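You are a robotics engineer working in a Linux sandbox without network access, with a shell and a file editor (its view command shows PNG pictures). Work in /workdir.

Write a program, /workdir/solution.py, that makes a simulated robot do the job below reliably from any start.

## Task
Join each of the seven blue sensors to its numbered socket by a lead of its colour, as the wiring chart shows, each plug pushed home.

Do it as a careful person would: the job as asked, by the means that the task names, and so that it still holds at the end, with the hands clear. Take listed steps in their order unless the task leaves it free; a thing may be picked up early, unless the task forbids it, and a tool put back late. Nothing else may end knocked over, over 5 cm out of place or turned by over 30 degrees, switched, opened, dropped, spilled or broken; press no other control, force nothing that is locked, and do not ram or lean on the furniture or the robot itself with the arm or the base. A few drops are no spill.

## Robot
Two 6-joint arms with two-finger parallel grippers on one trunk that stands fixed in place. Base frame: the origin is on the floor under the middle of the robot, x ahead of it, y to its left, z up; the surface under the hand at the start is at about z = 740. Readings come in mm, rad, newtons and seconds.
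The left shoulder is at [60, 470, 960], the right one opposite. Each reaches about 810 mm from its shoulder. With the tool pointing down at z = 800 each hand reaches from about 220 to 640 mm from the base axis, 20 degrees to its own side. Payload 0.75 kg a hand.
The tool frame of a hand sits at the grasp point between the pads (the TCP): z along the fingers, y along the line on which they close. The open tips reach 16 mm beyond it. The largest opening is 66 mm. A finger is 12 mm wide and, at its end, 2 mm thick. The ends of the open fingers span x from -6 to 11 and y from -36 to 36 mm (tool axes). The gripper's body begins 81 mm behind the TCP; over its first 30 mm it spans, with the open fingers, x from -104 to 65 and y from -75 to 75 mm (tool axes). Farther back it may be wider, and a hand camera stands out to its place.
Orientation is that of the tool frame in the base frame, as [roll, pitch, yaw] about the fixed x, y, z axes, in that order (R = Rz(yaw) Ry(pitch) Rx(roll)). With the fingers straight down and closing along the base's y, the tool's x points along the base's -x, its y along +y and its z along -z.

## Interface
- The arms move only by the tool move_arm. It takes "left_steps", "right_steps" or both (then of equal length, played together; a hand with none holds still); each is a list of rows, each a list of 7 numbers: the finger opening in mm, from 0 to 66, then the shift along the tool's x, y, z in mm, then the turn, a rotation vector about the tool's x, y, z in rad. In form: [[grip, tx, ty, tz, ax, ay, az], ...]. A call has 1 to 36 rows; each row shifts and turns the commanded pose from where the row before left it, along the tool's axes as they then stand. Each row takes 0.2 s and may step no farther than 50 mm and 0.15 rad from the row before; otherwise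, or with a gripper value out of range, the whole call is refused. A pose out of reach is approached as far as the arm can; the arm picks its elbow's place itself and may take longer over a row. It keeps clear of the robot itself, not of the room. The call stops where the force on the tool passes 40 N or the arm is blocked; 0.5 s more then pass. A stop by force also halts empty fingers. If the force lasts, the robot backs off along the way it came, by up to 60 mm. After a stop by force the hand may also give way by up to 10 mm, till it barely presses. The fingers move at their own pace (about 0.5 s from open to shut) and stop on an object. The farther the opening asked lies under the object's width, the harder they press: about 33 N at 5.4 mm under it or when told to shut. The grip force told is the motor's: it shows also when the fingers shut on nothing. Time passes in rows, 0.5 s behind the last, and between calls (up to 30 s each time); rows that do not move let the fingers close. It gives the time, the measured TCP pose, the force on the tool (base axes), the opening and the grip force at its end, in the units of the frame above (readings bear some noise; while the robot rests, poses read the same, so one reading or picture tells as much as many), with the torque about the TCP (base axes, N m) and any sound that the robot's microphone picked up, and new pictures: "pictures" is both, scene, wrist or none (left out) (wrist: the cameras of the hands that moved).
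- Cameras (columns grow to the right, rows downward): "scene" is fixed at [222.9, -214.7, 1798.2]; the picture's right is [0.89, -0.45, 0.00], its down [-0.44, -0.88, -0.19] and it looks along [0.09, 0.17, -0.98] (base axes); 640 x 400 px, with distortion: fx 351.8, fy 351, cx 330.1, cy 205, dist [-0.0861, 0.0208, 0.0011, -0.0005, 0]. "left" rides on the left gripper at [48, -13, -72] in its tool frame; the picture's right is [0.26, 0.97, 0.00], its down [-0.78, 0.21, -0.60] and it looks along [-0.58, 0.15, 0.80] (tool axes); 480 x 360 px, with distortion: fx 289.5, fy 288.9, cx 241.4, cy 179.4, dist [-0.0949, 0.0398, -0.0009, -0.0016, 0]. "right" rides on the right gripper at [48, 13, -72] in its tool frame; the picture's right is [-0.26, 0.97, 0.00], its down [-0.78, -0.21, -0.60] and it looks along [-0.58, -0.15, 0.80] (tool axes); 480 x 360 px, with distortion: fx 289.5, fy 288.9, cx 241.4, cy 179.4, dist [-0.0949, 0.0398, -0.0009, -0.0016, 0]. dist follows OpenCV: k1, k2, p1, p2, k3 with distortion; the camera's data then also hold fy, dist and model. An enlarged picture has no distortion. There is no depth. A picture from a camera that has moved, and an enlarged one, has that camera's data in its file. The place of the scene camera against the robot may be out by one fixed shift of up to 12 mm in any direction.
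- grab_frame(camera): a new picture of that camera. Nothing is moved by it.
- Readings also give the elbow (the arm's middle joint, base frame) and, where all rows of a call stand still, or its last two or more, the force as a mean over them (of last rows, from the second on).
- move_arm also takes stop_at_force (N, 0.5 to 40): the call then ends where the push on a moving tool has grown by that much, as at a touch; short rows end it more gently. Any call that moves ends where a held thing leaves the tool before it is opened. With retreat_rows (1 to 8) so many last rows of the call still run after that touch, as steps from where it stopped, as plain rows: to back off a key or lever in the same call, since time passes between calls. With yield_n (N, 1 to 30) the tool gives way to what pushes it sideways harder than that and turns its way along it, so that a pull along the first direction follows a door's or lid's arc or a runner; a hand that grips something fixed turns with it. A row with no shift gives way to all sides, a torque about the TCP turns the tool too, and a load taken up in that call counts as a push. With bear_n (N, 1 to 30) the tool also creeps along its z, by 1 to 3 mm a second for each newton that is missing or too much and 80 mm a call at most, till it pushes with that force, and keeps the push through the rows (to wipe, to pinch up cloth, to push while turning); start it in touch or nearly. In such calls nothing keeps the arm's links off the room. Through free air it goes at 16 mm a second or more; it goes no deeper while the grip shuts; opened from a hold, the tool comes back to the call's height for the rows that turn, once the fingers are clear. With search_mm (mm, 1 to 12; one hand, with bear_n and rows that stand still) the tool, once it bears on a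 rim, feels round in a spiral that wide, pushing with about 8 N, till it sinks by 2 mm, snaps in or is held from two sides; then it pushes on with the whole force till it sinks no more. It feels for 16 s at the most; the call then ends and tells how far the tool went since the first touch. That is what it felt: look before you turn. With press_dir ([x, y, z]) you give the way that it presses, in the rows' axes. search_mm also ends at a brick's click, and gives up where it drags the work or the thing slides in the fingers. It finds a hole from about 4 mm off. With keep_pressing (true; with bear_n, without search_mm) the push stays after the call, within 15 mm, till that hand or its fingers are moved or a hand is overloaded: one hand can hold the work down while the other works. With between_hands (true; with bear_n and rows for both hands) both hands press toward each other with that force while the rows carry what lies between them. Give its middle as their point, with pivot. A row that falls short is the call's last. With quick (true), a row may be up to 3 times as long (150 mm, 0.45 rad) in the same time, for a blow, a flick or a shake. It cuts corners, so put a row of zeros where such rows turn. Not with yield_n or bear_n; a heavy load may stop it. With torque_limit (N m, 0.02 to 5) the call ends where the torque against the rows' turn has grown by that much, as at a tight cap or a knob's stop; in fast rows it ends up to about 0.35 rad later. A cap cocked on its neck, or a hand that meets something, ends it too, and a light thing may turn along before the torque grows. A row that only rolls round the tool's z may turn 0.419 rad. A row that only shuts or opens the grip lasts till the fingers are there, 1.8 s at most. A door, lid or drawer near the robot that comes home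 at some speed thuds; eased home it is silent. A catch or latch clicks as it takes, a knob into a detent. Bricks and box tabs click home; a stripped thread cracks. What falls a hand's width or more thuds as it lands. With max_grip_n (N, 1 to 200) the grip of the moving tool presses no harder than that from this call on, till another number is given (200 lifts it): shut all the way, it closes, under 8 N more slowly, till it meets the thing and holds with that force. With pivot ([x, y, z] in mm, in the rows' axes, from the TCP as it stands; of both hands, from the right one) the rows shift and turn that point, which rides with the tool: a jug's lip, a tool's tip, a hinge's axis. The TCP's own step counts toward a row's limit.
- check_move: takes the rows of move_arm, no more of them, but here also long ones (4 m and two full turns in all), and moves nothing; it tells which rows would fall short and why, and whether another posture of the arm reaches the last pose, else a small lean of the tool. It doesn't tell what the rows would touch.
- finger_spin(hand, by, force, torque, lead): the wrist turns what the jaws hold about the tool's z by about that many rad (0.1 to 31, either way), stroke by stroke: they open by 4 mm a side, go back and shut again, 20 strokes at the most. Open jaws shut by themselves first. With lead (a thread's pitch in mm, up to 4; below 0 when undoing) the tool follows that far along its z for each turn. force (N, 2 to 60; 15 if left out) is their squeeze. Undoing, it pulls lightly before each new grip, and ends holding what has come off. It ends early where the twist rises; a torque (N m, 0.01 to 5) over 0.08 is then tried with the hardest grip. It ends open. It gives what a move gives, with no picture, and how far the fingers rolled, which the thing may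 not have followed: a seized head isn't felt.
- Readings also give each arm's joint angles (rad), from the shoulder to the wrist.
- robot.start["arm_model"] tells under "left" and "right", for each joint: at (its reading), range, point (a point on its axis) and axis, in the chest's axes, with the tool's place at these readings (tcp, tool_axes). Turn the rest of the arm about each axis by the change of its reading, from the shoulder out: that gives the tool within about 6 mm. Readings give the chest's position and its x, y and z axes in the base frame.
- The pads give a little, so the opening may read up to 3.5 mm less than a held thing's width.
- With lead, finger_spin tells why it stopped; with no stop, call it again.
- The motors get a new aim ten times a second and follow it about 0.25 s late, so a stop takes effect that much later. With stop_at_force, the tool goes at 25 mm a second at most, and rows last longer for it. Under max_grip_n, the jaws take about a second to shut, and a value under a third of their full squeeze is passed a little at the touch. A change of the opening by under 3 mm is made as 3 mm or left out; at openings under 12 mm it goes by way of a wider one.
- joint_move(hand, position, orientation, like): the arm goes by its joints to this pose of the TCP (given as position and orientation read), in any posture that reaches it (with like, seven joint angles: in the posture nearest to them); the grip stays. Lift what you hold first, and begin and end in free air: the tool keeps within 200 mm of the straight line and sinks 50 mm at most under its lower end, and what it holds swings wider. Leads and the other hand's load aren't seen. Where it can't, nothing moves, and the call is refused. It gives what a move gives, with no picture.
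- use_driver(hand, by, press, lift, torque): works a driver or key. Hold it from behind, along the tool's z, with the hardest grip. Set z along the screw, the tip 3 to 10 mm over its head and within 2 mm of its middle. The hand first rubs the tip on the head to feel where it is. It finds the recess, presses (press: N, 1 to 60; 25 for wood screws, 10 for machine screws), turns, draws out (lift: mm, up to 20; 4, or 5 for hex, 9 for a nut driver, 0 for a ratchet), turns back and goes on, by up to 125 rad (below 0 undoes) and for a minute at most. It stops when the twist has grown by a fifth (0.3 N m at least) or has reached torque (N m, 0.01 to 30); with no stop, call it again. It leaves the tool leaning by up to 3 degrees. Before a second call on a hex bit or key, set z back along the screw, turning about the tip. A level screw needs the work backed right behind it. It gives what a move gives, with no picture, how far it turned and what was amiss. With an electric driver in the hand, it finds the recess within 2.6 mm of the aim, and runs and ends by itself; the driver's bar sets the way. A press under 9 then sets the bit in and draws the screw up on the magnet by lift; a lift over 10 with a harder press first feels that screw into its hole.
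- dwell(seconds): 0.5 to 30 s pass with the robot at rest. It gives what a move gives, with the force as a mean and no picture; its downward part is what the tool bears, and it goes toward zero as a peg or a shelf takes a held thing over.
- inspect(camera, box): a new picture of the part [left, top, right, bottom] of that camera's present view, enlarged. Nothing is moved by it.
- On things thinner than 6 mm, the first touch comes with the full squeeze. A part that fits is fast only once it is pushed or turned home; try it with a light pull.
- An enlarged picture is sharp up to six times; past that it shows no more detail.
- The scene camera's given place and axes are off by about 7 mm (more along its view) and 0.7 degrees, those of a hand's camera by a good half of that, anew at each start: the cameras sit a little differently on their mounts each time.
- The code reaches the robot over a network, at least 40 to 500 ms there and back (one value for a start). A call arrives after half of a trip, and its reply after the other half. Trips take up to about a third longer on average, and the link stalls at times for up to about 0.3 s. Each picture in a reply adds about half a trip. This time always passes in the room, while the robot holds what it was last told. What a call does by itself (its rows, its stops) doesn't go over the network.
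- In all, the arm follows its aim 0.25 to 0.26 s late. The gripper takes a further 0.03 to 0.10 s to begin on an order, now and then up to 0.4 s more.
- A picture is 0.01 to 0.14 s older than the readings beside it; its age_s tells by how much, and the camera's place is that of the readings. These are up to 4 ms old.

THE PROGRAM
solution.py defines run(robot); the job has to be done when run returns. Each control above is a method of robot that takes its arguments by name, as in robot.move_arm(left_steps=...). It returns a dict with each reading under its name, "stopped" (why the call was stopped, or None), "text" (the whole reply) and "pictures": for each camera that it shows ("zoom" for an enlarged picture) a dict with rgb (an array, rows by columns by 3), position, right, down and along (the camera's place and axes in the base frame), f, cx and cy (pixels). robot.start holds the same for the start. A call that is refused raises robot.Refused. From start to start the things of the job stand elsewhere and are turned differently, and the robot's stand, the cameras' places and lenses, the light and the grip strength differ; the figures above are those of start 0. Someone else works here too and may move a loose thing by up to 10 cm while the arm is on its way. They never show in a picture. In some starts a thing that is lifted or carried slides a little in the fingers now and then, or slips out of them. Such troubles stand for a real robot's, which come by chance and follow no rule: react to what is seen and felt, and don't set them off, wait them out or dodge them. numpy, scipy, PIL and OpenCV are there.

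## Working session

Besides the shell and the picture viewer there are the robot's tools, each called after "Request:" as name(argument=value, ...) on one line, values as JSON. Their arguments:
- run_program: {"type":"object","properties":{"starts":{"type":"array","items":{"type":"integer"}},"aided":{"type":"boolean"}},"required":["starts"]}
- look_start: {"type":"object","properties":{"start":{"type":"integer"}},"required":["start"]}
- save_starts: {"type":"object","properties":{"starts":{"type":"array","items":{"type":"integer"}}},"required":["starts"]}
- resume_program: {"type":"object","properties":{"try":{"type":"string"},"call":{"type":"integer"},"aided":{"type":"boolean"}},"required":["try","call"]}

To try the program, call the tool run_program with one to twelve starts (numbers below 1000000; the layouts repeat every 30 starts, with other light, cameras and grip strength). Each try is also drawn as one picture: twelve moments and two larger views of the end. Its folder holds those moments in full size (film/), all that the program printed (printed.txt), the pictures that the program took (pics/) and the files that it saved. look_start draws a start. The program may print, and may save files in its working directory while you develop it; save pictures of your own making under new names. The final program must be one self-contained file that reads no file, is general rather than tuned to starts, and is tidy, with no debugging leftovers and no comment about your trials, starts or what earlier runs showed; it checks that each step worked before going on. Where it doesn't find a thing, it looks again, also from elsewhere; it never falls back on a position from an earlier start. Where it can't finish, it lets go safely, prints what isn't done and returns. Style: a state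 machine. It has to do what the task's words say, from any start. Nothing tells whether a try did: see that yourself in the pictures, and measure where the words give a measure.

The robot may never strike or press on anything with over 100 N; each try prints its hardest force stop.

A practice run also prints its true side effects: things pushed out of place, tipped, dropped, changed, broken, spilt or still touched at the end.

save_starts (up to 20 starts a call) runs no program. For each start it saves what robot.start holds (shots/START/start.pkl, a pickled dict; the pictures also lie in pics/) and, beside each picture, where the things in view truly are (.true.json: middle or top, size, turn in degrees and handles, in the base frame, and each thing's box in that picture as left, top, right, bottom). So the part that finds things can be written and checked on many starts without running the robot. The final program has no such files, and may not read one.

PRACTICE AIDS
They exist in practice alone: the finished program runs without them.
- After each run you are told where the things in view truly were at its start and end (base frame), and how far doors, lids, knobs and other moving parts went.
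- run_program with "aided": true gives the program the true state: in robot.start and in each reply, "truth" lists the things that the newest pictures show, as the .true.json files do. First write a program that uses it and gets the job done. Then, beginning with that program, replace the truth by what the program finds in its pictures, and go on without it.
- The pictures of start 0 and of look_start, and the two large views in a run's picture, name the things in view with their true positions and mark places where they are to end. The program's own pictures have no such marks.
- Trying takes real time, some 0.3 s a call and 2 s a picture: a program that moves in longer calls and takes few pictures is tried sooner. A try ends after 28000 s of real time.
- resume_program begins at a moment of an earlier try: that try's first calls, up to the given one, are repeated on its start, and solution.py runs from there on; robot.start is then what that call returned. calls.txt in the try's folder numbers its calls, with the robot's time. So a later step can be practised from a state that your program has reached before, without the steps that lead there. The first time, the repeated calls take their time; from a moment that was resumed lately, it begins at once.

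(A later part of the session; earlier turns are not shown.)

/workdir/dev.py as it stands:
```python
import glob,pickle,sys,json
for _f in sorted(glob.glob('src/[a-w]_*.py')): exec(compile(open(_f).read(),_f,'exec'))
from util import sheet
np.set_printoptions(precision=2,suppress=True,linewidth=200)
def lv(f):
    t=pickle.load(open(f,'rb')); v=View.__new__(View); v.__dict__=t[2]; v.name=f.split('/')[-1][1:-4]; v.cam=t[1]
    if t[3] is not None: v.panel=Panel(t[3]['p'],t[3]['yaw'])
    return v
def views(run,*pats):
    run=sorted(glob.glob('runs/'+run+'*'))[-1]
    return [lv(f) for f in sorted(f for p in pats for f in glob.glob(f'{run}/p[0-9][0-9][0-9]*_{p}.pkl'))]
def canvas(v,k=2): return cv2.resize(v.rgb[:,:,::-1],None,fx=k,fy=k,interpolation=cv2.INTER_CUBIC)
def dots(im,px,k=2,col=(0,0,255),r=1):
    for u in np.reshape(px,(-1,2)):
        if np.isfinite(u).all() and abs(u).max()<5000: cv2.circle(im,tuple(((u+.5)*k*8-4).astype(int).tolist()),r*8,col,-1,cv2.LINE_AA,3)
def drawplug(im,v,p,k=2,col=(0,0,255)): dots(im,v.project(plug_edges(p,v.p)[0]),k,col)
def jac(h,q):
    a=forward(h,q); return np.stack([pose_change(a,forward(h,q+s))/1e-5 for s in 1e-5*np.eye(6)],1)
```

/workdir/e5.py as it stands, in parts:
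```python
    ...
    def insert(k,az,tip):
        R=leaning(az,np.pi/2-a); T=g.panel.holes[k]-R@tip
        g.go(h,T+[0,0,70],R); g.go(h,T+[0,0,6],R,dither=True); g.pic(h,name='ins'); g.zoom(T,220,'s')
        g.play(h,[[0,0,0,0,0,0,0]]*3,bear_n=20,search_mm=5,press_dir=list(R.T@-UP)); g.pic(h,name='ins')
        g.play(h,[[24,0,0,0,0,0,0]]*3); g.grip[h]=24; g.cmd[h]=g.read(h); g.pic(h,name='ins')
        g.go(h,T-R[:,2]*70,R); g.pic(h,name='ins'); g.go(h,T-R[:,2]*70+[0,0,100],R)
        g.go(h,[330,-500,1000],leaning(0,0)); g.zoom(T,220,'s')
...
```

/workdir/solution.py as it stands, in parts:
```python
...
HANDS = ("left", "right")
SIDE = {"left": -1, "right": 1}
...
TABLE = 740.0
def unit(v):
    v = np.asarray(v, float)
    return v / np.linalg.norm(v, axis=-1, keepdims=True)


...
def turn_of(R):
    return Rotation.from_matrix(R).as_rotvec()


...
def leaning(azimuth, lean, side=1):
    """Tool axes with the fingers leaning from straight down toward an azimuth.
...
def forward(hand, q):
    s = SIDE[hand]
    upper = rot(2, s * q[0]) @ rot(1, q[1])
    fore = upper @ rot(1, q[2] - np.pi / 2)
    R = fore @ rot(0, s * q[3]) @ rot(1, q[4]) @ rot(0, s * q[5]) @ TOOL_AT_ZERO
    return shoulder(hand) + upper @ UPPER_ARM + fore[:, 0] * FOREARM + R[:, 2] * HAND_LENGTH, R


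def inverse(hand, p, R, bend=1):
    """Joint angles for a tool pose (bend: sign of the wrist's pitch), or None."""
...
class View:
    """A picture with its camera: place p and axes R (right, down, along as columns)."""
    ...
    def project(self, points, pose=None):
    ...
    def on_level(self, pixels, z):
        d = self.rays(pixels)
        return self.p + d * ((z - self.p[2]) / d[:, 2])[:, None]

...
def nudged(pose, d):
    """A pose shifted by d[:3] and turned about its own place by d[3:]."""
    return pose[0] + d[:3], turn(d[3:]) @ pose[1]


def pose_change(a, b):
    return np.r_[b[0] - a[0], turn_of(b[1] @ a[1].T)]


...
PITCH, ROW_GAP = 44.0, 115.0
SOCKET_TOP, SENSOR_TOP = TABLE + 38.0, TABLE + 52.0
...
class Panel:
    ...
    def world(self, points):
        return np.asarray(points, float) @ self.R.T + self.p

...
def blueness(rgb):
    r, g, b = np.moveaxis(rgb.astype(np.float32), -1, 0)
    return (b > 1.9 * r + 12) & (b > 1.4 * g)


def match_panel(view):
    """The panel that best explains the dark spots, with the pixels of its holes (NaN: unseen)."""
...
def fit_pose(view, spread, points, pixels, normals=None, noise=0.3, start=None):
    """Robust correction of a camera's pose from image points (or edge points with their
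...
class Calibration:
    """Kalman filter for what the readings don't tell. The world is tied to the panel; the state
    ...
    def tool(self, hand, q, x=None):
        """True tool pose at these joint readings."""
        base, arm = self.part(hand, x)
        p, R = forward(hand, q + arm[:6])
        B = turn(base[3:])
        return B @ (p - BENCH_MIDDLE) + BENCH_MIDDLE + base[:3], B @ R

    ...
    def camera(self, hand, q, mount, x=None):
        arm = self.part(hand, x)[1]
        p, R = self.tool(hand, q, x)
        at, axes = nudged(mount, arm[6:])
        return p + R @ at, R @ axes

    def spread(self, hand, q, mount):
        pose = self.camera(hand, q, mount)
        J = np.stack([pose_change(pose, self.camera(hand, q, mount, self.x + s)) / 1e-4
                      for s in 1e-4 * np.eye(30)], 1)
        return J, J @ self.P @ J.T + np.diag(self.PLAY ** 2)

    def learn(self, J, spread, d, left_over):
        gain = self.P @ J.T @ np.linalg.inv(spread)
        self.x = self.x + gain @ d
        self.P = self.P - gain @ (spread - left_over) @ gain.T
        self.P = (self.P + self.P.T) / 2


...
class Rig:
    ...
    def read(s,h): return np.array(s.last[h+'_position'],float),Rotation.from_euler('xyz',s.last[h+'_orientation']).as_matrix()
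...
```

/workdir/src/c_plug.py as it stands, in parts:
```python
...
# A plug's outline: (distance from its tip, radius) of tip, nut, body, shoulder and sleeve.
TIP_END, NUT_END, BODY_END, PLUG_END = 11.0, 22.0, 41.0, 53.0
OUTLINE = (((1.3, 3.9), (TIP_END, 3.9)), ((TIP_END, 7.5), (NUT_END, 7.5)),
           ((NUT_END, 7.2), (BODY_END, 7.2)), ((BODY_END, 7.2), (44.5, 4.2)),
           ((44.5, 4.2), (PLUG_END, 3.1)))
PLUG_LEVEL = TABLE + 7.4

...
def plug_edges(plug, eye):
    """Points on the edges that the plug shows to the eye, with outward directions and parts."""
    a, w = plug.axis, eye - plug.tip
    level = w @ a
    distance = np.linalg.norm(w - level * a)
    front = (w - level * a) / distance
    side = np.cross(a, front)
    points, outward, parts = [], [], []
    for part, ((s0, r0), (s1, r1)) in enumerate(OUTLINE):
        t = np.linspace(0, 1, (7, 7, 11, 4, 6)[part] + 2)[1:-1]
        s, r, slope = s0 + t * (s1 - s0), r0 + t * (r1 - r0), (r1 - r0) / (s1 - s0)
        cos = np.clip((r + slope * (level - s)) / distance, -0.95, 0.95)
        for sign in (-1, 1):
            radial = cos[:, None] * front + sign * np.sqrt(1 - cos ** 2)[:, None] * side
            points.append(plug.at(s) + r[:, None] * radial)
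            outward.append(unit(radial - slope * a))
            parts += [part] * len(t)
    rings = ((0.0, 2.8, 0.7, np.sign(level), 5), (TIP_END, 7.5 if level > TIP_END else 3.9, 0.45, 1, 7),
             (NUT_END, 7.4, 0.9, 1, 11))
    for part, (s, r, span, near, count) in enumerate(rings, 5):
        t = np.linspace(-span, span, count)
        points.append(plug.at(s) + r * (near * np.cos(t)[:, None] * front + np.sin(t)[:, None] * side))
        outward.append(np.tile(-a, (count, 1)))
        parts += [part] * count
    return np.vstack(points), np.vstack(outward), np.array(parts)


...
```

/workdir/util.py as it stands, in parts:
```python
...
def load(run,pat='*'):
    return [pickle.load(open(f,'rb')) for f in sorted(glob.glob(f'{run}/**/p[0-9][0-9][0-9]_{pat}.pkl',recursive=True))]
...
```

```bash
cd /workdir; python - <<'E'
s=open('src/c_plug.py').read()
s=s.replace('''TIP_END, NUT_END, BODY_END, PLUG_END = 11.0, 22.0, 41.0, 53.0
OUTLINE = (((1.3, 3.9), (TIP_END, 3.9)), ((TIP_END, 7.5), (NUT_END, 7.5)),
           ((NUT_END, 7.2), (BODY_END, 7.2)), ((BODY_END, 7.2), (44.5, 4.2)),
           ((44.5, 4.2), (PLUG_END, 3.1)))
PLUG_LEVEL = TABLE + 7.4''','''TIP_END, NUT_END, BODY_END, PLUG_END = 10.5, 21.6, 40.4, 51.5
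OUTLINE = (((1.5, 3.8), (8.5, 3.8)), ((TIP_END, 7.3), (NUT_END, 7.3)),
           ((23.5, 6.92), (BODY_END, 6.92)), ((BODY_END, 6.92), (44.3, 3.97)),
           ((44.3, 3.97), (PLUG_END, 3.1)))
PLUG_LEVEL = TABLE + 7.2''')
s=s.replace('''rings = ((0.0, 2.8, 0.7, np.sign(level), 5), (TIP_END, 7.5 if level > TIP_END else 3.9, 0.45, 1, 7),
             (NUT_END, 7.4, 0.9, 1, 11))''','''rings = ((0.0, 3.0, 0.7, np.sign(level), 5), (TIP_END, 7.3, 0.45, 1, 7), (NUT_END, 7.3, 0.9, 1, 11))''')
open('src/c_plug.py','w').write(s)
E
cat > src/d_arm.py <<'E'


# ---------------------------------------------------------------- moving the arms

def jacobian(hand, q):
    pose = forward(hand, q)
    return np.stack([pose_change(pose, forward(hand, q + s)) / 1e-5 for s in 1e-5 * np.eye(6)], 1)


def between(a, b, step=25.0, angle=0.1):
    """Poses along the straight way from a to b, without a."""
    d = pose_change(a, b)
    n = max(1, int(np.ceil(max(np.linalg.norm(d[:3]) / step, np.linalg.norm(d[3:]) / angle))))
    return [nudged(a, d * k / n) for k in range(1, n + 1)]


class Arm:
    """One arm. It is steered in joint angles, each led by what friction holds it back."""

    DRAG = np.array([3.0, 12.0, 7.0, 5.0, 5.0, 5.0]) * 1e-3
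    STIFFNESS = np.array([43.0, 265.0, 227.0, 78.0, 37.0, 10.4]) * 1e3

    def __init__(self, robot, hand, calibration):
        self.robot, self.hand, self.calibration = robot, hand, calibration
        self.take(robot.start)
        self.told, self.grip = self.reading, 66.0
        self.lead = np.stack([-self.DRAG, self.DRAG])
        view, (p, R) = View(robot.start["pictures"][hand]), self.reading
        self.lens, self.mount = view, (R.T @ (view.p - p), R.T @ view.R)

    def take(self, reply):
        def value(name):
            return np.array(reply[f"{self.hand}_{name}"], float)

        self.reading = value("position"), Rotation.from_euler("xyz", value("orientation")).as_matrix()
        self.q = self.refined(np.delete(value("joint angles"), 2), self.reading)
        self.force, self.gap = value("contact_force"), float(value("finger_gap"))
        self.reply = reply

    def refined(self, q, pose):
        exact = inverse(self.hand, *pose, 1 if q[4] >= 0 else -1)
        return exact if exact is not None and abs(exact - q).max() < 0.02 else q

    @property
    def pose(self):
        return self.calibration.tool(self.hand, self.q)

    def joints(self, pose):
        return self.calibration.joints(self.hand, *pose)

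    def play(self, aims, step=45.0, **options):
        """Goes through these joint aims. Returns why it was stopped, or None."""
        rows, poses = [], [self.told]
        for q in aims:
            poses += between(poses[-1], forward(self.hand, q), step, 0.14)
        for (p, R), (p1, R1) in zip(poses, poses[1:]):
            rows.append([self.grip, *(R.T @ (p1 - p)).tolist(), *turn_of(R.T @ R1).tolist()])
        for k in range(0, len(rows), 36):
            self.take(self.robot.move_arm(**{self.hand + "_steps": rows[k:k + 36]}, **options))
            if self.reply["stopped"]:
                self.told = self.reading
                return self.reply["stopped"]
        self.told = poses[-1]
        return None

    def led(self, q, way, fine=4e-4):
        share = np.where(abs(way) > fine, way > 0, 0.5)
        return q + self.lead[0] * (1 - share) + self.lead[1] * share

    def follow(self, path, load=None, **options):
        """Goes through these joint angles, and pushes with the load (N) if there is one."""
        aims, before = [], self.q
        for q in path:
            aims.append(self.led(q, q - before))
            before = q
        return self.play(aims, **options)

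    def settle(self, pose, within=0.3, tries=6):
        """Creeps up to a pose, learning how far each joint has to be led."""
        goal = self.joints(pose)
        for _ in range(tries):
            miss = pose_change(self.pose, pose)
            if np.linalg.norm(miss[:3]) < within and np.linalg.norm(miss[3:]) < within / 50:
                return True
            way = goal - self.q
            aim = self.led(goal, way)
            if self.play([aim]):
                return False
            for side, moved in enumerate((way < -4e-4, way > 4e-4)):
                self.lead[side, moved] += 0.8 * (goal - self.q)[moved]
        return False

    def set_grip(self, opening):
        self.grip = float(opening)
        self.take(self.robot.move_arm(**{self.hand + "_steps": [[self.grip] + [0.0] * 6]}))

    def swing_to(self, q):
        """A joint move through free air, after which the told pose is known exactly."""
        p, R = forward(self.hand, q)
        self.take(self.robot.joint_move(hand=self.hand, position=p.tolist(), like=np.insert(q, 2, 0).tolist(),
                                        orientation=Rotation.from_matrix(R).as_euler("xyz").tolist()))
        self.told = p, R
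E
cat > src/x_rig.py <<'E'

import pickle
np.set_printoptions(precision=2,suppress=True,linewidth=200)
LOG=open('log.txt','w')
def log(*a): print(*a,file=LOG,flush=True)
DEG=np.r_[1,1,1,57.3,57.3,57.3]
class XArm(Arm):
    hist=[]
    def take(s,r):
        Arm.take(s,r)
        extra=[l for l in r.get('text','').split('\n') if not l.startswith(('left','right','chest','clock','stops so'))]
        if hasattr(s,'told') and (r['stopped'] or extra): log('   TEXT',r['clock'],r['stopped'],extra)
    def play(s,aims,**kw):
        r=Arm.play(s,aims,**kw); s.hist.append((s.hand,aims[-1],s.q,s.force,s.reply[s.hand+'_wrist_torque'],r)); return r
    def note(s,tag='',goal=None):
        log(tag,s.hand,s.reply['clock'],s.pose[0] if goal is None else pose_change(goal,s.pose)*DEG,'lag',((inverse(s.hand,*s.told)-s.q)*1e3).round(1),'F',s.force,'gap',s.gap,'q',s.q)
    def go(s,p,R,grip=None,step=25,fine=None,**kw):
        if grip is not None: s.grip=float(grip)
        goal=(np.array(p,float),R); path=[s.joints(x) for x in between(s.pose,goal,step)]
        if any(q is None for q in path) or abs(np.diff([s.q]+path,axis=0)).max()>.4:
            q=path[-1]; n=int(abs(q-s.q).max()/.08)+1; path=[s.q+(q-s.q)*k/n for k in range(1,n+1)]
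        r=s.follow(path,**kw); n=len(s.hist)
        if fine: s.settle(goal,fine)
        s.note(f'go+{len(s.hist)-n}',goal); return r
class Rig:
    def __init__(s,robot):
        s.r=robot; s.n=0; s.cal=Calibration(); s.arm={h:XArm(robot,h,s.cal) for h in HANDS}
        s.scene=View(robot.start['pictures']['scene'])
    def pic(s,cam,box=None,name=None):
        r=s.r.grab_frame(camera=cam) if box is None else s.r.inspect(camera=cam,box=[int(b) for b in box])
        c=r['pictures'][cam if box is None else 'zoom']; v=View(c); s.n+=1; s.truth=r.get('truth')
        if cam=='scene': v.p,v.R=s.scene.p,s.scene.R
        else:
            a=s.arm[cam]; p,R=a.mount; Rt=v.R@R.T; q=a.refined(a.q,(v.p-Rt@p,Rt)); v.q=q
            v.p,v.R=s.cal.camera(cam,q,a.mount); v.tool=s.cal.tool(cam,q)
        pickle.dump((name,cam,v.__dict__,s.panel.__dict__ if hasattr(s,'panel') else None),open(f'p{s.n:03d}_{name}.pkl','wb'))
        return v
    def zoom(s,P,w,name):
        u,v=s.scene.project(P); W,H=s.scene.size; hh=w*H/W
        u=np.clip(u,w/2,W-w/2); v=np.clip(v,hh/2,H-hh/2)
        return s.pic('scene',[u-w/2,v-hh/2,u+w/2,v+hh/2],name=name)
    def park(s,h): s.arm[h].swing_to(inverse(h,np.array([330,-600*SIDE[h],1100.]),leaning(0,0))); s.arm[h].note('park')
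    def setup(s):
        for h in HANDS: s.park(h)
        v=s.pic('scene',name='all'); s.things=s.truth; P=v.on_level(np.argwhere(blueness(v.rgb))[:,::-1],SENSOR_TOP); P=P[(P[:,0]<680)&(P[:,0]>400)&(abs(P[:,1])<330)]
        C=(np.percentile(P,3,axis=0)+np.percentile(P,97,axis=0))/2+[-45,0,0]
        v=s.zoom(C,150,'z'); s.panel,px=match_panel(v); ok=np.isfinite(px[:,0])
        d,_,r=fit_pose(v,np.diag(np.r_[6,6,10,.01,.01,.01]**2),s.panel.holes[ok],px[ok]); s.scene.p,s.scene.R=nudged((v.p,v.R),d); log('panel',s.panel.p,s.panel.yaw,ok.sum(),d,r.std())
    def calibrate(s,h):
        sg=-SIDE[h]; C=s.panel.world([0,0,785]); a=s.arm[h]
        for az,tl,dist in ((-15,5,320),(-45,10,250),(-90,25,250),(15,30,220),(-40,40,200)):
            R=leaning(np.radians(az*sg),np.radians(tl)); p,A=a.mount; cam=C-R@unit(A@[0,-.33,1])*dist
            while (q:=inverse(h,cam-R@p,R)) is None or q[2]<.5: cam=cam+[0,sg*10,0]
            a.go(cam-R@p,R); v=s.pic(h,name='cal'); m=match_panel(v)
            if m is None: log('no match'); continue
            J,S=s.cal.spread(h,v.q,a.mount); best=None
            for sh in (-1,0,1):
                ok=np.isfinite(m[1][:,0]); d,L,r=fit_pose(v,S,s.panel.holes[ok]+s.panel.R[:,1]*PITCH*sh,m[1][ok]); c=d@np.linalg.solve(S,d)+5*abs(sh)
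                if best is None or c<best[0]: best=c,d,L,r
            c,d,L,r=best; log('cal',ok.sum(),d*DEG,r.std(),'chi',c)
            if c<40: s.cal.learn(J,S,d,L)
        log(s.cal.x*np.r_[1,1,1,[57]*9,1,1,1,[57]*9,1,1,1,[57]*3])
    def zoomhand(s,h,P,k,name):
        a=s.arm[h]; v=a.lens; u,w=v.project(P,s.cal.camera(h,a.q,a.mount)); W,H=v.size/k/2
        u=np.clip(u,W,v.size[0]-W); w=np.clip(w,H,v.size[1]-H)
        return s.pic(h,[u-W,w-H,u+W,w+H],name)
    def done(s): pickle.dump(XArm.hist,open('hist.pkl','wb'))
E
cat > e7.py <<'E'
def run(robot):
    g=Rig(robot); g.setup(); h='right'; a=g.arm[h]; g.calibrate(h)
    P=g.panel.world([-150,-40,0]); rng=np.random.default_rng(0)
    R=leaning(0,np.radians(55)); a.go(P+[0,0,900],R,grip=0)
    for d in ([0,0,850],[0,0,830],[2,0,830],[2,-1,830],[2,-1,828],[50,60,860],[50,60,859],[0,-100,830]):
        a.go(P+d,R,fine=.3); log(a.lead*1e3)
    for az,ln,side in ((100,35,-1),(-20,35,-1),(0,35,1)):
        R=leaning(np.radians(az),np.radians(ln),side); a.go(P+[0,0,860],R); a.go(P+[0,0,770],R,fine=.5)
        for z in np.arange(758,746,-2.): a.go(P+[0,0,z],R)
        q0=a.q.copy(); J=jacobian(h,q0); log('contact',a.pose[0])
        for F in ([0,0,0],[0,0,-8],[0,0,-16],[0,0,-24],[5,0,-24],[0,5,-24],[-5,0,-24],[0,-5,-24],[0,0,-24],[0,0,-12],[0,0,0]):
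            aim=q0+J[:3].T@F/a.STIFFNESS; a.play([aim]*4); a.note(str(F),forward(h,q0)); a.hist[-1]+=(F,)
        a.go(P+[0,0,860],R)
    g.done()
E
cat src/[abcd]_*.py src/x_rig.py e7.py > solution.py
```

```text
(no output)
```

Request:
run_program(starts=[15,0])

```text
start 15: the program ran to its end; ended at 203 s after 140 calls; force stops 1, the hardest at 49 N; side effects: none; picture: runs/011_start15/film.png
truly, at the start (base frame, mm): yellow sensor lead middle [339.0, 270.0, 743.0]; yellow plug middle [345.0, 155.0, 747.0], turned 12.0 degrees; yellow plug middle [384.0, 164.0, 747.0], turned -166.0 degrees; yellow sensor lead middle [367.0, -383.0, 743.0]; yellow plug middle [344.0, -269.0, 747.0], turned -180.0 degrees; yellow plug middle [384.0, -268.0, 747.0], turned 2.0 degrees; orange sensor lead middle [417.0, 251.0, 745.0]; orange plug middle [416.0, 137.0, 749.0], turned 53.0 degrees; orange plug middle [458.0, 149.0, 747.0], turned -153.0 degrees; black sensor lead middle [505.0, -500.0, 743.0]; black plug middle [481.0, -386.0, 747.0], turned -179.0 degrees; black plug middle [521.0, -385.0, 747.0], turned 3.0 degrees; orange sensor lead middle [533.0, 251.0, 743.0]; orange plug middle [512.0, 139.0, 747.0], turned -2.0 degrees; orange plug middle [550.0, 135.0, 747.0], turned -177.0 degrees; black sensor lead middle [678.0, 227.0, 743.0]
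truly, at the end (base frame, mm): yellow sensor lead middle [339.0, 270.0, 743.0]; yellow plug middle [345.0, 155.0, 747.0], turned 12.0 degrees; yellow plug middle [384.0, 164.0, 747.0], turned -166.0 degrees; yellow sensor lead middle [367.0, -383.0, 743.0]; yellow plug middle [344.0, -269.0, 747.0], turned -180.0 degrees; yellow plug middle [384.0, -268.0, 747.0], turned 2.0 degrees; orange sensor lead middle [417.0, 251.0, 745.0]; orange plug middle [416.0, 137.0, 749.0], turned 53.0 degrees; orange plug middle [458.0, 149.0, 747.0], turned -153.0 degrees; black sensor lead middle [505.0, -500.0, 743.0]; black plug middle [481.0, -386.0, 747.0], turned -179.0 degrees; black plug middle [521.0, -385.0, 747.0], turned 3.0 degrees; orange sensor lead middle [533.0, 251.0, 743.0]; orange plug middle [512.0, 139.0, 747.0], turned -2.0 degrees; orange plug middle [550.0, 135.0, 747.0], turned -177.0 degrees; black sensor lead middle [678.0, 227.0, 743.0]

start 0: the program ran to its end; ended at 193 s after 147 calls; force stops 1, the hardest at 51 N; side effects: none; picture: runs/011_start0/film.png
truly, at the start (base frame, mm): yellow sensor lead middle [324.0, 121.0, 743.0]; yellow plug middle [277.0, 15.0, 747.0], turned -15.0 degrees; yellow plug middle [316.0, 5.0, 747.0], turned 167.0 degrees; yellow sensor lead middle [401.0, -426.0, 743.0]; yellow plug middle [343.0, -329.0, 747.0], turned -152.0 degrees; yellow plug middle [378.0, -310.0, 747.0], turned 28.0 degrees; orange sensor lead middle [298.0, 254.0, 743.0]; orange plug middle [273.0, 141.0, 747.0], turned -4.0 degrees; orange plug middle [313.0, 139.0, 747.0], turned 178.0 degrees; black sensor lead middle [471.0, -478.0, 743.0]; black plug middle [412.0, -378.0, 747.0], turned -160.0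 degrees; black plug middle [449.0, -364.0, 747.0], turned 21.0 degrees; orange sensor lead middle [400.0, 263.0, 743.0]; orange plug middle [450.0, 159.0, 747.0], turned 35.0 degrees; orange plug middle [483.0, 183.0, 747.0], turned -143.0 degrees; black sensor lead middle [570.0, 229.0, 743.0]
truly, at the end (base frame, mm): yellow sensor lead middle [324.0, 121.0, 743.0]; yellow plug middle [277.0, 15.0, 747.0], turned -15.0 degrees; yellow plug middle [316.0, 5.0, 747.0], turned 167.0 degrees; yellow sensor lead middle [401.0, -426.0, 743.0]; yellow plug middle [343.0, -329.0, 747.0], turned -152.0 degrees; yellow plug middle [378.0, -310.0, 747.0], turned 28.0 degrees; orange sensor lead middle [298.0, 254.0, 743.0]; orange plug middle [273.0, 141.0, 747.0], turned -4.0 degrees; orange plug middle [313.0, 139.0, 747.0], turned 178.0 degrees; black sensor lead middle [471.0, -478.0, 743.0]; black plug middle [412.0, -378.0, 747.0], turned -160.0 degrees; black plug middle [449.0, -364.0, 747.0], turned 21.0 degrees; orange sensor lead middle [400.0, 263.0, 743.0]; orange plug middle [450.0, 159.0, 747.0], turned 35.0 degrees; orange plug middle [483.0, 183.0, 747.0], turned -143.0 degrees; black sensor lead middle [570.0, 229.0, 743.0]
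```

```bash
cd /workdir; cut -c1-210 runs/011_start15/log.txt | sed 's/right //; s/  */ /g' | head -75
```

```text
park left 2.4 [ 332.1 600.7 1093.9] lag [ -0.7 -20.5 0.2 -0.4 -3.2 2.8] F [6.6 4.6 4. ] gap 66.0 q [-0.45 -0.17 1.65 0. 1.69 -0.45]
park 4.8 [ 333.1 -600.3 1093.3] lag [ -3. -16.3 -6. -0.8 8.6 -3.6] F [ 7.3 -3.6 2.4] gap 66.0 q [-0.45 -0.18 1.66 0. 1.67 -0.45]
panel [ 514.32 -100.74 0. ] -0.004945158961141719 13 [ 0.56 0.44 -11.62 0. -0. 0. ] 0.042803555936043444
go+0 11.0 [ -2.11 -1.61 -13.76 -1.19 1.24 -0.07] lag [ 2.4 1. -32.9 -5.1 11.8 2.8] F [-10. -9.8 -4.9] gap 66.0 q [ 0.78 0.59 0.91 -0.04 1.6 0.51]
cal 12 [-17.03 2.44 -0.34 3.65 0.91 -2.1 ] 0.07378767176926754 chi 5.013065375765111
go+0 13.9 [-1.24 -1.85 -9.49 -0.96 1.26 -0.05] lag [ -1.5 -6.4 9.6 4.6 -16.9 -4.7] F [1. 1.3 3. ] gap 66.0 q [ 0.67 0.59 1.14 -0.03 1.3 -0.16]
cal 10 [-1.37 -1.58 -0.61 -0.08 -0.02 0.22] 0.07105376651600766 chi 1.388260851396861
go+0 17.1 [ -1.17 -3.38 -12.28 -0.66 1.4 -0.04] lag [ 1.8 -8.2 -11.1 6.4 1. -2.7] F [-11. -4.7 -0.8] gap 66.0 q [ 0.4 0.59 1.26 0.38 1.21 -1.35]
cal 10 [-0.41 -0.48 -0.63 -0.16 -0.05 0.35] 0.150411811816929 chi 1.6020573321340914
go+0 22.5 [ -3.54 -2.89 -12.06 -1.04 0.85 0.13] lag [ 1.3 0.4 -25.1 -5.5 11. 2.5] F [ -5.7 -10.3 0.7] gap 66.0 q [ 0.98 0.68 1.24 -0.59 1.15 1.41]
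cal 9 [-1.5 0. 0.13 -0.13 0.11 -0.04] 0.10166966502399286 chi 0.7373515169914722
go+0 28.3 [ -4.11 -3.89 -12.02 -1.07 1.03 0.24] lag [ -1.6 -27.4 -5.5 -0.6 -3. 7.2] F [ 7.2 6.4 -3.5] gap 66.0 q [ 0.67 0.38 1.94 0.12 0.18 -0.23]
cal 9 [-0.23 0.21 -0.27 -0.01 -0.09 0.13] 0.14071611655504068 chi 0.5704460806072643
[-13.86 -5.78 -1.56 0.11 0.04 -0.61 0. 0. 0. 0. 0. 0. 0. 0. 0. 0. 0. 0. -0.12 0.07 -0.16 2.61 -1.57 1.49 2.4 1.18 -0.36 -0.37
 -0.01 0.02]
go+0 35.4 [-2.96 -2.71 -9.26 -1.29 0.89 -0.1 ] lag [ -0. -27.2 1.5 -16.6 3.3 13. ] F [ 3.5 6.4 -5.2] gap 0.0 q [ 1.14 0.34 2.02 -1.38 0.89 2.08]
go+6 42.4 [ 0.02 0.15 -0.51 -0.08 0.06 0.01] lag [ -2.5 -31. -10.7 -1.3 -0.5 -0.5] F [ 0.3 -1.2 -5.8] gap 0.0 q [ 1.14 0.45 2.03 -1.52 0.86 2.27]
[[ -2.53 -30.64 -10.94 0.14 -0.55 -0.86]
 [ 5.23 -1.46 -0.12 -1.04 3.59 -2.47]]
go+6 49.3 [-0.01 0.36 1.71 0.45 -0.13 -0.12] lag [ -2.9 -30.4 1.2 0.7 1.8 -3.6] F [ 3.5 7. -6. ] gap 0.0 q [ 1.14 0.5 2.04 -1.57 0.86 2.36]
[[ -2.83 -31.22 -7.63 0.33 1.07 0.94]
 [ 4.64 -4.36 1.44 -1.22 2.62 -2.23]]
go+6 56.2 [-0.31 -0.5 -1.07 0.02 -0.06 0.07] lag [ -1.6 -30.5 -1.9 4.1 0.7 -3.2] F [ 2.8 7.7 -6.4] gap 0.0 q [ 1.13 0.51 2.03 -1.58 0.86 2.35]
[[ -4.35 -30.14 -12. -5.59 0.63 -1.55]
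 [ 1.48 -2.39 -1.25 2.69 2.88 2.1 ]]
go+1 58.2 [ 0.18 -0.07 0.13 0.03 -0.06 0.08] lag [ -0.9 -2. -13.2 -2.1 2.2 -0.1] F [-3.5 -3.6 3.8] gap 0.0 q [ 1.13 0.5 2.04 -1.58 0.86 2.35]
[[ -4.35 -30.14 -12.95 -2.76 0.63 -1.55]
 [ 1.48 -2.07 -1.25 2.69 2.88 0.31]]
go+4 63.1 [ 0.27 -0.01 0.02 0.13 -0.05 -0.2 ] lag [ -1.2 -32. -5.6 -3.4 -1.1 -4.3] F [ 1.3 2.7 -5.3] gap 0.0 q [ 1.13 0.51 2.03 -1.58 0.86 2.36]
[[ -4.35 -31.82 -12.96 -7.32 -0.74 -3.78]
 [ 1.89 -2.35 -1.25 2.69 2.88 1.46]]
go+6 70.9 [-0.07 0.53 0.23 -0.01 0.16 0.02] lag [ -0.2 -33.5 -7. -11.9 2.7 4.7] F [ 1.1 0.1 -4.6] gap 0.0 q [ 1.09 0.6 1.69 -1.37 0.87 2.01]
[[ -2.51 -33.53 -7.53 -10.72 -1.96 6.84]
 [ 2.09 -3.55 5.02 -7.88 2.57 3.48]]
go+6 78.0 [ 0.25 0.17 0.9 -0.24 -0.04 0.2 ] lag [ 3.4 -34.2 3.4 -11.4 4.7 11.1] F [ 4.8 9.3 -5.4] gap 0.0 q [ 1.09 0.6 1.69 -1.38 0.87 2.01]
[[ 1.06 -34.45 -9.97 -11.25 3.62 4.52]
 [ 5.24 -6.19 3.22 -6.59 6.26 9.6 ]]
go+6 86.0 [ 1.39 2.23 0.39 -0.31 -0.2 0.74] lag [ 6.7 -27.9 3.2 0. 5.8 3.9] F [ 2.6 5. -6.9] gap 0.0 q [ 0.98 0.35 2.37 -1.9 0.81 2.61]
[[ 1.81 -27.38 -9.89 -2.24 2.28 -4.62]
 [ 6.42 -4.18 2.31 -0.05 5.89 2.72]]
go+0 91.0 [-2.1 -0.34 -1.17 -0.46 -0.1 0.83] lag [-1.9 -4.8 -9.8 11.9 1.6 -3.5] F [-6.9 -3.9 2.1] gap 0.0 q [0.59 0.4 1.85 0.75 0.85 1.39]
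go+6 98.8 [ 0.23 -0.07 0.08 0.07 -0.19 0.22] lag [ 2.9 -5.2 -13.9 2. -6.7 3. ] F [-5.5 -2.8 2.5] gap 0.0 q [0.58 0.61 1.87 0.96 0.7 1.12]
go+0 99.8 [-0.39 -0.53 -0.45 -0.26 -0.21 -0.07] lag [ 3.3 -3.2 -17.6 9.9 0. -2.3] F [-5. -4.6 3.7] gap 0.0 q [0.58 0.64 1.87 0.99 0.68 1.09]
go+0 100.7 [ 0.56 0.43 0.03 -0. -0.1 -0.04] lag [ -1.2 -5.8 -12.1 7.5 3.6 -1.1] F [-6.2 -3.9 3.8] gap 0.0 q [0.58 0.65 1.86 0.99 0.68 1.08]
go+0 101.7 [ 0.27 -0.93 0.07 -0.03 -0.11 -0.04] lag [ 1.1 -3.6 1.3 6.5 -5. 2.6] F [-0.3 0. 2.9] gap 0.0 q [0.58 0.65 1.86 1. 0.68 1.07]
go+0 102.7 [ 1.69 0.44 0.18 -0.03 -0.1 -0.16] lag [ 5.7 -6.7 -8.8 10.3 -5.7 -5.5] F [-5.8 -2.8 3.6] gap 0.0 q [0.58 0.66 1.85 1. 0.68 1.07]
go+0 103.7 [ 1.66 0.66 1.83 0.39 -0.34 -0.34] lag [ 6.4 -1.5 2. -5.5 -2.8 9.1] F [3.8 0.6 6.3] gap 0.0 q [0.58 0.66 1.86 1.02 0.68 1.05]
go+0 104.7 [ 1.86 0.84 3.74 0.48 -0.18 -0.01] lag [ 8. 0.8 -11.6 -1.2 -3.6 4.9] F [-9.1 -7. 9.9] gap 0.0 q [0.58 0.66 1.86 1.02 0.68 1.05]
contact [ 365.98 -139.15 751.74]
[0, 0, 0] 106.3 [-7.02 -1.85 -0.27 0.77 0.36 -4.89] lag [ 0.1 0.5 -0.7 -0.1 0. 0.2] F [-1. 0.4 8. ] gap 0.0 q [0.58 0.66 1.86 1.02 0.68 1.05]
[0, 0, -8] 107.8 [-6.92 -1.92 -0.26 0.76 0.45 -4.82] lag [ 0.7 13.2 8.6 -3.6 -14.4 -2.1] F [ 0.6 -0.9 16.1] gap 0.0 q [0.58 0.66 1.85 1.01 0.69 1.06]
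[0, 0, -16] 109.5 [-6.72 -2.05 -0.26 0.78 0.36 -4.88] lag [ 0.9 27.1 14.9 -12.2 -24.2 0.1] F [-5.2 -5.3 30.8] gap 0.0 q [0.58 0.66 1.86 1.02 0.68 1.05]
 TEXT 110.8 stopped in row 3 (hand): the force on the tool passed its limit at 49 N (the readings are from after the stop); the commanded pose is now the measured one ['stopped in row 3 (right hand): th
[0, 0, -24] 110.8 [-4.81 -1.94 -0.05 0.85 0.09 -5.08] lag [0. 0. 0. 0. 0. 0.] F [1. 0.6 0.1] gap 0.0 q [0.58 0.66 1.85 1.02 0.68 1.05]
[5, 0, -24] 112.4 [-3.87 -1.82 0.07 0.37 -0.8 -5.73] lag [-43.2 43.4 9.5 -19.3 -33.3 -3.9] F [-5. 0.5 30.5] gap 2.2 q [0.58 0.66 1.86 1.02 0.66 1.06]
[0, 5, -24] 114.0 [-4.3 -2.1 0.09 0.2 -0.51 -5.55] lag [ 32.4 43.7 15.4 -4.1 -9.4 -14.2] F [ -3. -10.3 23.7] gap 1.5 q [0.58 0.66 1.86 1.01 0.66 1.07]
[-5, 0, -24] 115.6 [-5.3 -2.72 -0.02 0.2 -0.07 -5.48] lag [ 36.6 48.5 27.7 -10.5 4.2 -17.5] F [ 7.6 1.3 19.9] gap 0.0 q [0.58 0.66 1.86 1.01 0.67 1.07]
[0, -5, -24] 117.2 [-5.18 -2.29 -0.03 0.29 -0.24 -5.62] lag [-39.6 47.9 23.2 -21.3 -21.6 -12.6] F [ 4.7 10.4 24.8] gap 0.0 q [0.58 0.66 1.86 1.01 0.66 1.07]
[0, 0, -24] 118.8 [-5.17 -2.56 -0.25 0.34 -0.47 -5.67] lag [ -3.4 46.8 14.6 -20.7 -12.2 -5. ] F [ 4. 1. 27.8] gap 0.0 q [0.58 0.66 1.86 1.02 0.66 1.06]
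[0, 0, -12] 120.4 [-5.25 -2.31 -0.15 0.51 -0.18 -5.5 ] lag [ -1.6 24.3 6.9 -10.7 -2.3 -4.5] F [-1.1 -1. 12.9] gap 0.0 q [0.58 0.66 1.86 1.02 0.67 1.06]
[0, 0, 0] 122.0 [-7.75 -1.51 0.15 0.52 0.49 -5.15] lag [ -3. 3.2 -2. 5.6 2.8 -13.2] F [-2.1 -1.8 0.8] gap 0.0 q [0.58 0.66 1.86 1.01 0.68 1.07]
go+0 124.0 [ 3.54 4.59 8.17 0.64 -0.6 -0.01] lag [ -1. -24.1 5. 4.5 -4.9 -9.1] F [ 0.2 0. -6.2] gap 0.0 q [0.59 0.39 1.83 0.76 0.85 1.4 ]
go+0 131.8 [-2.31 2.84 5.87 0.88 -0.3 -0.16] lag [ -1.8 8.6 -14. -1.9 -0.4 -7.5] F [-3.2 -6.7 2.1] gap 0.0 q [ 1.07 0.44 1.74 -0.8 1. -1.32]
go+4 137.3 [-0.38 0.06 -0.31 0.19 -0.18 0. ] lag [-5. 11.8 -3. 3.8 -4.6 -7.8] F [-0.1 -0.1 3.7] gap 0.0 q [ 1.06 0.66 1.77 -0.93 0.85 -1.11]
go+0 138.2 [-1.66 -1.82 -1.11 -0.43 0.34 -0.12] lag [ -5.5 11. -14.7 -4.9 -9.9 0.3] F [-3.8 -3.7 3.4] gap 0.0 q [ 1.06 0.69 1.76 -0.94 0.84 -1.1 ]
go+0 139.2 [-1.54 -0.65 -1.28 -0.33 0.36 0.17] lag [ -5.9 10.3 -13.4 -3.8 -6.3 2.8] F [-3.4 -5.2 4.6] gap 0.0 q [ 1.06 0.69 1.76 -0.94 0.83 -1.1 ]
go+0 140.2 [-0.64 -0.78 -1.37 -0.33 0.35 0.27] lag [ -3.9 9.8 -12.8 -2.2 -4.5 4.9] F [-4.9 -5.4 4.1] gap 0.0 q [ 1.06 0.7 1.76 -0.95 0.83 -1.09]
go+0 141.2 [-0.56 -1.01 -0.42 -0.47 0.23 -0.03] lag [ 5. 10.1 -10.1 -4.4 -12. 3.8] F [-4.3 -9.3 7.3] gap 0.0 q [ 1.06 0.7 1.76 -0.95 0.83 -1.09]
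go+0 142.4 [-0.37 -0.65 1.53 -0.46 -0.31 0.31] lag [ -2.8 14.7 -5.7 10. -11.7 -6.1] F [-3.7 -4.3 13.1] gap 0.0 q [ 1.06 0.7 1.76 -0.97 0.83 -1.07]
go+0 143.6 [-0.26 -0.57 3.56 -0.29 -0.05 -0.12] lag [ -6. 19.5 -12.5 0.8 -16. 2.6] F [-8.2 -9.4 13.5] gap 0.0 q [ 1.06 0.7 1.76 -0.96 0.83 -1.08]
contact [ 363.86 -140.56 751.56]
[0, 0, 0] 145.2 [-20.45 -1.58 -6.75 3.08 1.47 -3.09] lag [-0.7 0.5 -1.3 1.7 -0.2 -0.6] F [0.8 3.2 1.1] gap 0.0 q [ 1.06 0.7 1.76 -0.96 0.83 -1.08]
[0, 0, -8] 146.8 [-20.35 -1.81 -6.76 3.09 1.35 -3.06] lag [ -0.8 14.2 4.3 13.6 -13.8 -4.6] F [ 0.3 1.6 11.1] gap 0.0 q [ 1.06 0.7 1.76 -0.96 0.83 -1.07]
[0, 0, -16] 148.4 [-20.13 -1.88 -6.72 3.23 1.48 -2.94] lag [ 1. 29.5 9.6 20.5 -23.3 -1.7] F [-3. 0. 21.9] gap 0.0 q [ 1.06 0.7 1.76 -0.96 0.83 -1.08]
[0, 0, -24] 150.0 [-20. -1.83 -6.84 3.68 1.71 -2.95] lag [ 3.9 45.8 13.6 25.7 -28.4 -1.6] F [-2.5 0.5 32.3] gap 0.0 q [ 1.06 0.7 1.77 -0.96 0.82 -1.08]
```

```bash
cd /workdir; cat > fit5.py <<'E'
from dev import *
np.set_printoptions(precision=1)
H=pickle.load(open(f'runs/011_start0/hist.pkl','rb'))
for a,b in zip(H[5:44],H[6:45]):
    print(' | '.join(f'{x:6.1f}{y:6.1f}{z:6.1f}' for x,y,z in zip(np.clip((b[1]-a[1])*1e3,-99,99),np.clip((b[2]-a[2])*1e3,-99,99),(b[1]-b[2])*1e3)))
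E
python fit5.py
```

```text
  -6.0  -0.1  -4.4 |   99.0  99.0  -4.8 |   25.7  18.5  -0.5 |  -99.0 -99.0  -5.4 |  -41.3 -24.9  -5.1 |   99.0  99.0  -2.5
   0.0  -0.0  -4.4 |  -24.0   0.5 -29.4 |  -14.0  -3.1 -11.4 |    5.0   2.7  -3.1 |    5.0  -0.9   0.8 |  -10.0  -9.0  -3.6
  -1.1  -2.3  -3.2 |  -13.9 -14.7 -28.6 |   -3.5  -1.9 -13.0 |   -5.0  -4.7  -3.4 |    5.0   1.6   4.2 |   10.0   8.9  -2.5
   7.1   2.5   1.4 |   -2.2  -3.3 -27.5 |   -2.0  -1.0 -13.9 |   10.0   8.0  -1.5 |  -10.0  -2.4  -3.3 |   -8.9  -8.3  -3.0
  -6.4  -3.2  -1.9 |   40.1  13.3  -0.7 |   -1.2  -3.1 -12.0 |   -8.7  -5.7  -4.6 |    9.4   1.3   4.7 |    2.9   0.8  -1.0
   5.1  -1.6   4.8 |  -39.6 -14.9 -25.4 |   20.6   6.5   2.1 |   -0.6   0.7  -5.9 |   -3.9  -1.7   2.5 |   -1.1  -8.5   6.4
   2.5   4.7   2.7 |   29.4   7.1  -3.1 |  -19.3  -0.6 -16.6 |   -1.2  -7.9   0.7 |    4.2   2.1   4.6 |    1.1  10.6  -3.1
  -6.4  -4.1   0.4 |   53.9  50.5   0.3 |   -4.0  -5.2 -15.5 |  -40.2 -37.7  -1.9 |  -15.6 -13.1   2.1 |   70.9  66.1   1.8
   5.2  -0.5   6.2 |    0.0   2.4  -2.1 |    9.4  -1.3  -4.8 |    0.0  -2.9   1.0 |    8.2   1.2   9.2 |    0.0   1.9  -0.1
   2.5   3.1   5.6 |  -11.9   0.2 -14.2 |    9.4   6.4  -1.7 |    0.4   1.5  -0.1 |    3.7   1.9  10.9 |    2.0  -0.8   2.6
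  -3.8   1.7   0.0 |    0.0   0.6 -14.8 |  -18.9  -9.3 -11.3 |    0.4   4.7  -4.4 |    2.1  13.3  -0.3 |    2.6   2.1   3.1
  -3.9   0.5  -4.3 |  -11.9   0.8 -27.4 |   15.0  -0.1   3.8 |    0.4  -1.9  -2.1 |  -14.0  -6.9  -7.5 |    0.9   4.3  -0.3
  -1.7  -3.4  -2.6 |   -1.3  -1.3 -27.4 |    3.6   2.1   5.3 |   -2.2   2.1  -6.4 |   -3.1  -8.4  -2.1 |   -6.1  -5.9  -0.5
   9.4   0.8   6.0 |   12.4  -1.4 -13.7 |    1.9   7.4  -0.1 |   -3.9 -10.5   0.2 |    8.5  -3.0   9.4 |    3.6   4.4  -1.4
 -13.8  -6.5  -1.3 |   13.9   1.8  -1.6 |  -19.6  -1.7 -18.1 |    2.1  -0.9   3.2 |    3.3   7.5   5.2 |   -3.6   0.8  -5.8
   8.8   2.7   4.8 |    0.0   1.5  -3.1 |    0.0  -4.2 -13.9 |    0.0   5.3  -2.1 |  -10.9  -5.7   0.0 |   -0.0  -3.2  -2.6
  -8.8  -2.4  -1.5 |  -25.3  -0.8 -27.6 |   -1.4  -5.1 -10.2 |   -0.8   0.7  -3.6 |   10.9   5.3   5.6 |   -1.2  -9.4   5.5
   7.9   1.9   4.4 |   12.2   0.5 -15.9 |   14.4  -0.6   4.8 |   -2.2   0.0  -5.8 |   -8.5   2.1  -5.0 |    1.3   5.0   1.8
  -6.8  -0.0  -2.4 |  -12.3  -1.0 -27.3 |    3.2   5.7   2.3 |   -2.2  -2.3  -5.7 |   -3.5 -10.0   1.5 |    2.3   0.0   4.1
  -0.5  -1.7  -1.1 |   12.4  -0.6 -14.2 |  -14.9   1.0 -13.7 |   -0.4  -5.5  -0.6 |   10.2   6.2   5.5 |    2.2  11.0  -4.7
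   6.8   4.4   1.3 |   12.2   2.6  -4.6 |   -2.2  -3.4 -12.5 |    3.9   4.2  -0.9 |   -5.7  -0.1  -0.1 |    0.5  -1.9  -2.3
  -6.8  -2.1  -3.4 |  -26.2  -1.9 -28.9 |   19.5   2.1   4.9 |   -2.3   2.4  -5.6 |   -1.1   1.5  -2.8 |   -2.5 -10.2   5.5
   0.0  -0.1  -3.3 |   -0.0  -0.5 -28.5 |    0.0   0.4   4.5 |    0.0  -0.0  -5.6 |   -0.0  -0.0  -2.8 |   -2.0  -0.1   3.5
  -1.6   0.1  -5.0 |   -0.9  -0.4 -28.9 |    1.5   0.9   5.1 |   -3.2  -0.3  -8.5 |   -2.2  -0.0  -4.9 |    5.3   0.6   8.2
  -1.7  -6.2  -0.4 |   -0.6  -4.8 -24.7 |    0.8   4.1   1.7 |   -2.9  -4.8  -6.6 |   -2.2  -7.2   0.1 |    4.8   8.2   4.8
   6.5   4.5   1.5 |   24.5   3.0  -3.2 |  -17.5  -1.7 -14.1 |    6.7   3.8  -3.8 |   10.0   5.0   5.1 |   -8.1  -3.7   0.4
  -1.8   0.5  -0.7 |    0.9   1.6  -3.9 |   -1.2  -1.9 -13.4 |   -5.8 -12.2   2.6 |   -6.4  -1.6   0.3 |    6.3  13.8  -7.0
  -1.4  -0.9  -1.3 |  -22.2  -2.0 -24.0 |   16.2   2.7   0.1 |    3.6  10.6  -4.4 |    6.0  -0.2   6.5 |   -5.1 -17.3   5.1
   1.4   0.5  -0.4 |   27.7   7.1  -3.5 |  -16.1  -1.4 -14.6 |   -0.6  -1.4  -3.5 |    0.5   3.8   3.2 |    2.4   8.6  -1.0
  -1.4  -0.0  -1.8 |  -10.3   1.2 -14.9 |    0.0  -4.8  -9.9 |    0.0   1.6  -5.1 |   -6.2   0.8  -3.8 |    0.0  -2.6   1.6
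  -0.4  -0.9  -1.3 |  -10.3  -3.1 -22.0 |   14.0   5.8  -1.6 |   -4.6  -5.5  -4.1 |   -3.1  -9.4   2.6 |    4.9   2.8   3.7
   3.3   0.6   1.5 |   20.6   0.9  -2.3 |  -11.1  -1.0 -11.7 |   -0.2   0.9  -5.3 |    9.2   5.4   6.3 |    2.7   4.4   2.0
  -1.6  -0.4   0.3 |    1.2  -0.2  -1.0 |   -0.9   0.4 -13.0 |    0.0  -2.1  -3.2 |   -2.3  -1.3   5.3 |    1.1   0.1   3.0
 -61.3 -58.9  -2.2 |   73.2  76.6  -4.4 |  -99.0 -99.0 -19.2 |   99.0  99.0   5.3 |    7.4   4.5   8.2 |  -99.0 -99.0  -6.8
   0.0  -0.5  -1.7 |  -21.2   1.2 -26.8 |    0.0  -7.1 -12.1 |    0.0  12.8  -7.5 |    0.0   3.1   5.1 |    0.0 -10.7   3.9
   1.3  -0.3  -0.0 |   -3.4  -0.6 -29.7 |   11.5   0.1  -0.7 |    0.8   0.1  -6.8 |   -4.9  -0.4   0.6 |   -1.0   0.5   2.4
   0.0  -0.1   0.0 |   -3.0  -0.4 -32.2 |    0.4   0.4  -0.6 |   -2.8  -0.0  -9.6 |   -0.7  -0.1   0.0 |    0.9  -0.1   3.3
   0.0  -0.6   0.6 |   -2.6  -7.5 -27.3 |   -5.7   0.1  -6.4 |   -2.7  -4.9  -7.4 |   -0.6  -4.9   4.3 |    0.0  -1.1   4.5
   1.6  -0.2   2.4 |   30.3   4.4  -1.4 |    0.0   0.6  -7.0 |    2.0  -7.1   1.8 |    5.1  -0.3   9.7 |   -0.7   9.4  -5.6
```

```bash
cd /workdir; cat > e7.py <<'E'
def run(robot):
    g=Rig(robot); h='right'; a=g.arm[h]
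    q=inverse(h,np.array([430,-100,900.]),leaning(0,np.radians(55))); a.swing_to(q); a.play([q]*3)
    for j,n,st in ((0,15,1.3),(1,22,2),(2,20,1.5),(3,20,1.5),(4,20,1.5),(5,15,2)):
        for s in (1,-1):
            for k in range(n): q=q+np.eye(6)[j]*s*st*1e-3; a.play([q])
    for k in range(4): a.play([q]*5)
    g.done()
E
cat src/[abcd]_*.py src/x_rig.py e7.py > solution.py
cat > plot.py <<'E'
import cv2,numpy as np
def plot(series,out,W=1600,H=170):
    ims=[]
    for S in series:
        im=np.full((H,W,3),255,np.uint8); lo=min(np.min(s) for s in S); hi=max(np.max(s) for s in S)+1e-9
        for s,c in zip(S,((200,0,0),(0,0,220),(0,150,0),(0,0,0))):
            P=np.c_[np.linspace(60,W-5,len(s)),H-8-(np.array(s)-lo)/(hi-lo)*(H-16)].astype(np.int32); cv2.polylines(im,[P],False,c,1,cv2.LINE_AA)
        cv2.putText(im,f'{hi:.1f}',(0,14),0,.45,(0,0,0)); cv2.putText(im,f'{lo:.1f}',(0,H-4),0,.45,(0,0,0)); im[-1]=128; ims.append(im)
    cv2.imwrite(out,np.vstack(ims))
E
```

```text
(no output)
```

Request:
run_program(starts=[0])

```text
start 0: the program ran to its end; ended at 212 s after 230 calls; force stops 0; side effects: none; picture: runs/012_start0/film.png
truly, at the start (base frame, mm): yellow sensor lead middle [324.0, 121.0, 743.0]; yellow plug middle [277.0, 15.0, 747.0], turned -15.0 degrees; yellow plug middle [316.0, 5.0, 747.0], turned 167.0 degrees; yellow sensor lead middle [401.0, -426.0, 743.0]; yellow plug middle [343.0, -329.0, 747.0], turned -152.0 degrees; yellow plug middle [378.0, -310.0, 747.0], turned 28.0 degrees; orange sensor lead middle [298.0, 254.0, 743.0]; orange plug middle [273.0, 141.0, 747.0], turned -4.0 degrees; orange plug middle [313.0, 139.0, 747.0], turned 178.0 degrees; black sensor lead middle [471.0, -478.0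, 743.0]; black plug middle [412.0, -378.0, 747.0], turned -160.0 degrees; black plug middle [449.0, -364.0, 747.0], turned 21.0 degrees; orange sensor lead middle [400.0, 263.0, 743.0]; orange plug middle [450.0, 159.0, 747.0], turned 35.0 degrees; orange plug middle [483.0, 183.0, 747.0], turned -143.0 degrees; black sensor lead middle [570.0, 229.0, 743.0]
truly, at the end (base frame, mm): yellow sensor lead middle [324.0, 121.0, 743.0]; yellow plug middle [277.0, 15.0, 747.0], turned -15.0 degrees; yellow plug middle [316.0, 5.0, 747.0], turned 167.0 degrees; yellow sensor lead middle [401.0, -426.0, 743.0]; yellow plug middle [343.0, -329.0, 747.0], turned -152.0 degrees; yellow plug middle [378.0, -310.0, 747.0], turned 28.0 degrees; orange sensor lead middle [298.0, 254.0, 743.0]; orange plug middle [273.0, 141.0, 747.0], turned -4.0 degrees; orange plug middle [313.0, 139.0, 747.0], turned 178.0 degrees; black sensor lead middle [471.0, -478.0, 743.0]; black plug middle [412.0, -378.0, 747.0], turned -160.0 degrees; black plug middle [449.0, -364.0, 747.0], turned 21.0 degrees; orange sensor lead middle [400.0, 263.0, 743.0]; orange plug middle [450.0, 159.0, 747.0], turned 35.0 degrees; orange plug middle [483.0, 183.0, 747.0], turned -143.0 degrees; black sensor lead middle [570.0, 229.0, 743.0]
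```

```bash
cd /workdir; cat > fit5.py <<'E'
from dev import *; from plot import plot
H=pickle.load(open(sorted(glob.glob('runs/012*/hist.pkl'))[0],'rb')); C=np.array([h[1] for h in H]); Q=np.array([h[2] for h in H])
plot([[(C[:,j]-C[0,j])*1e3,(Q[:,j]-C[0,j])*1e3] for j in range(6)],'v/a.png')
E
python fit5.py
```

```text
(no output)
```

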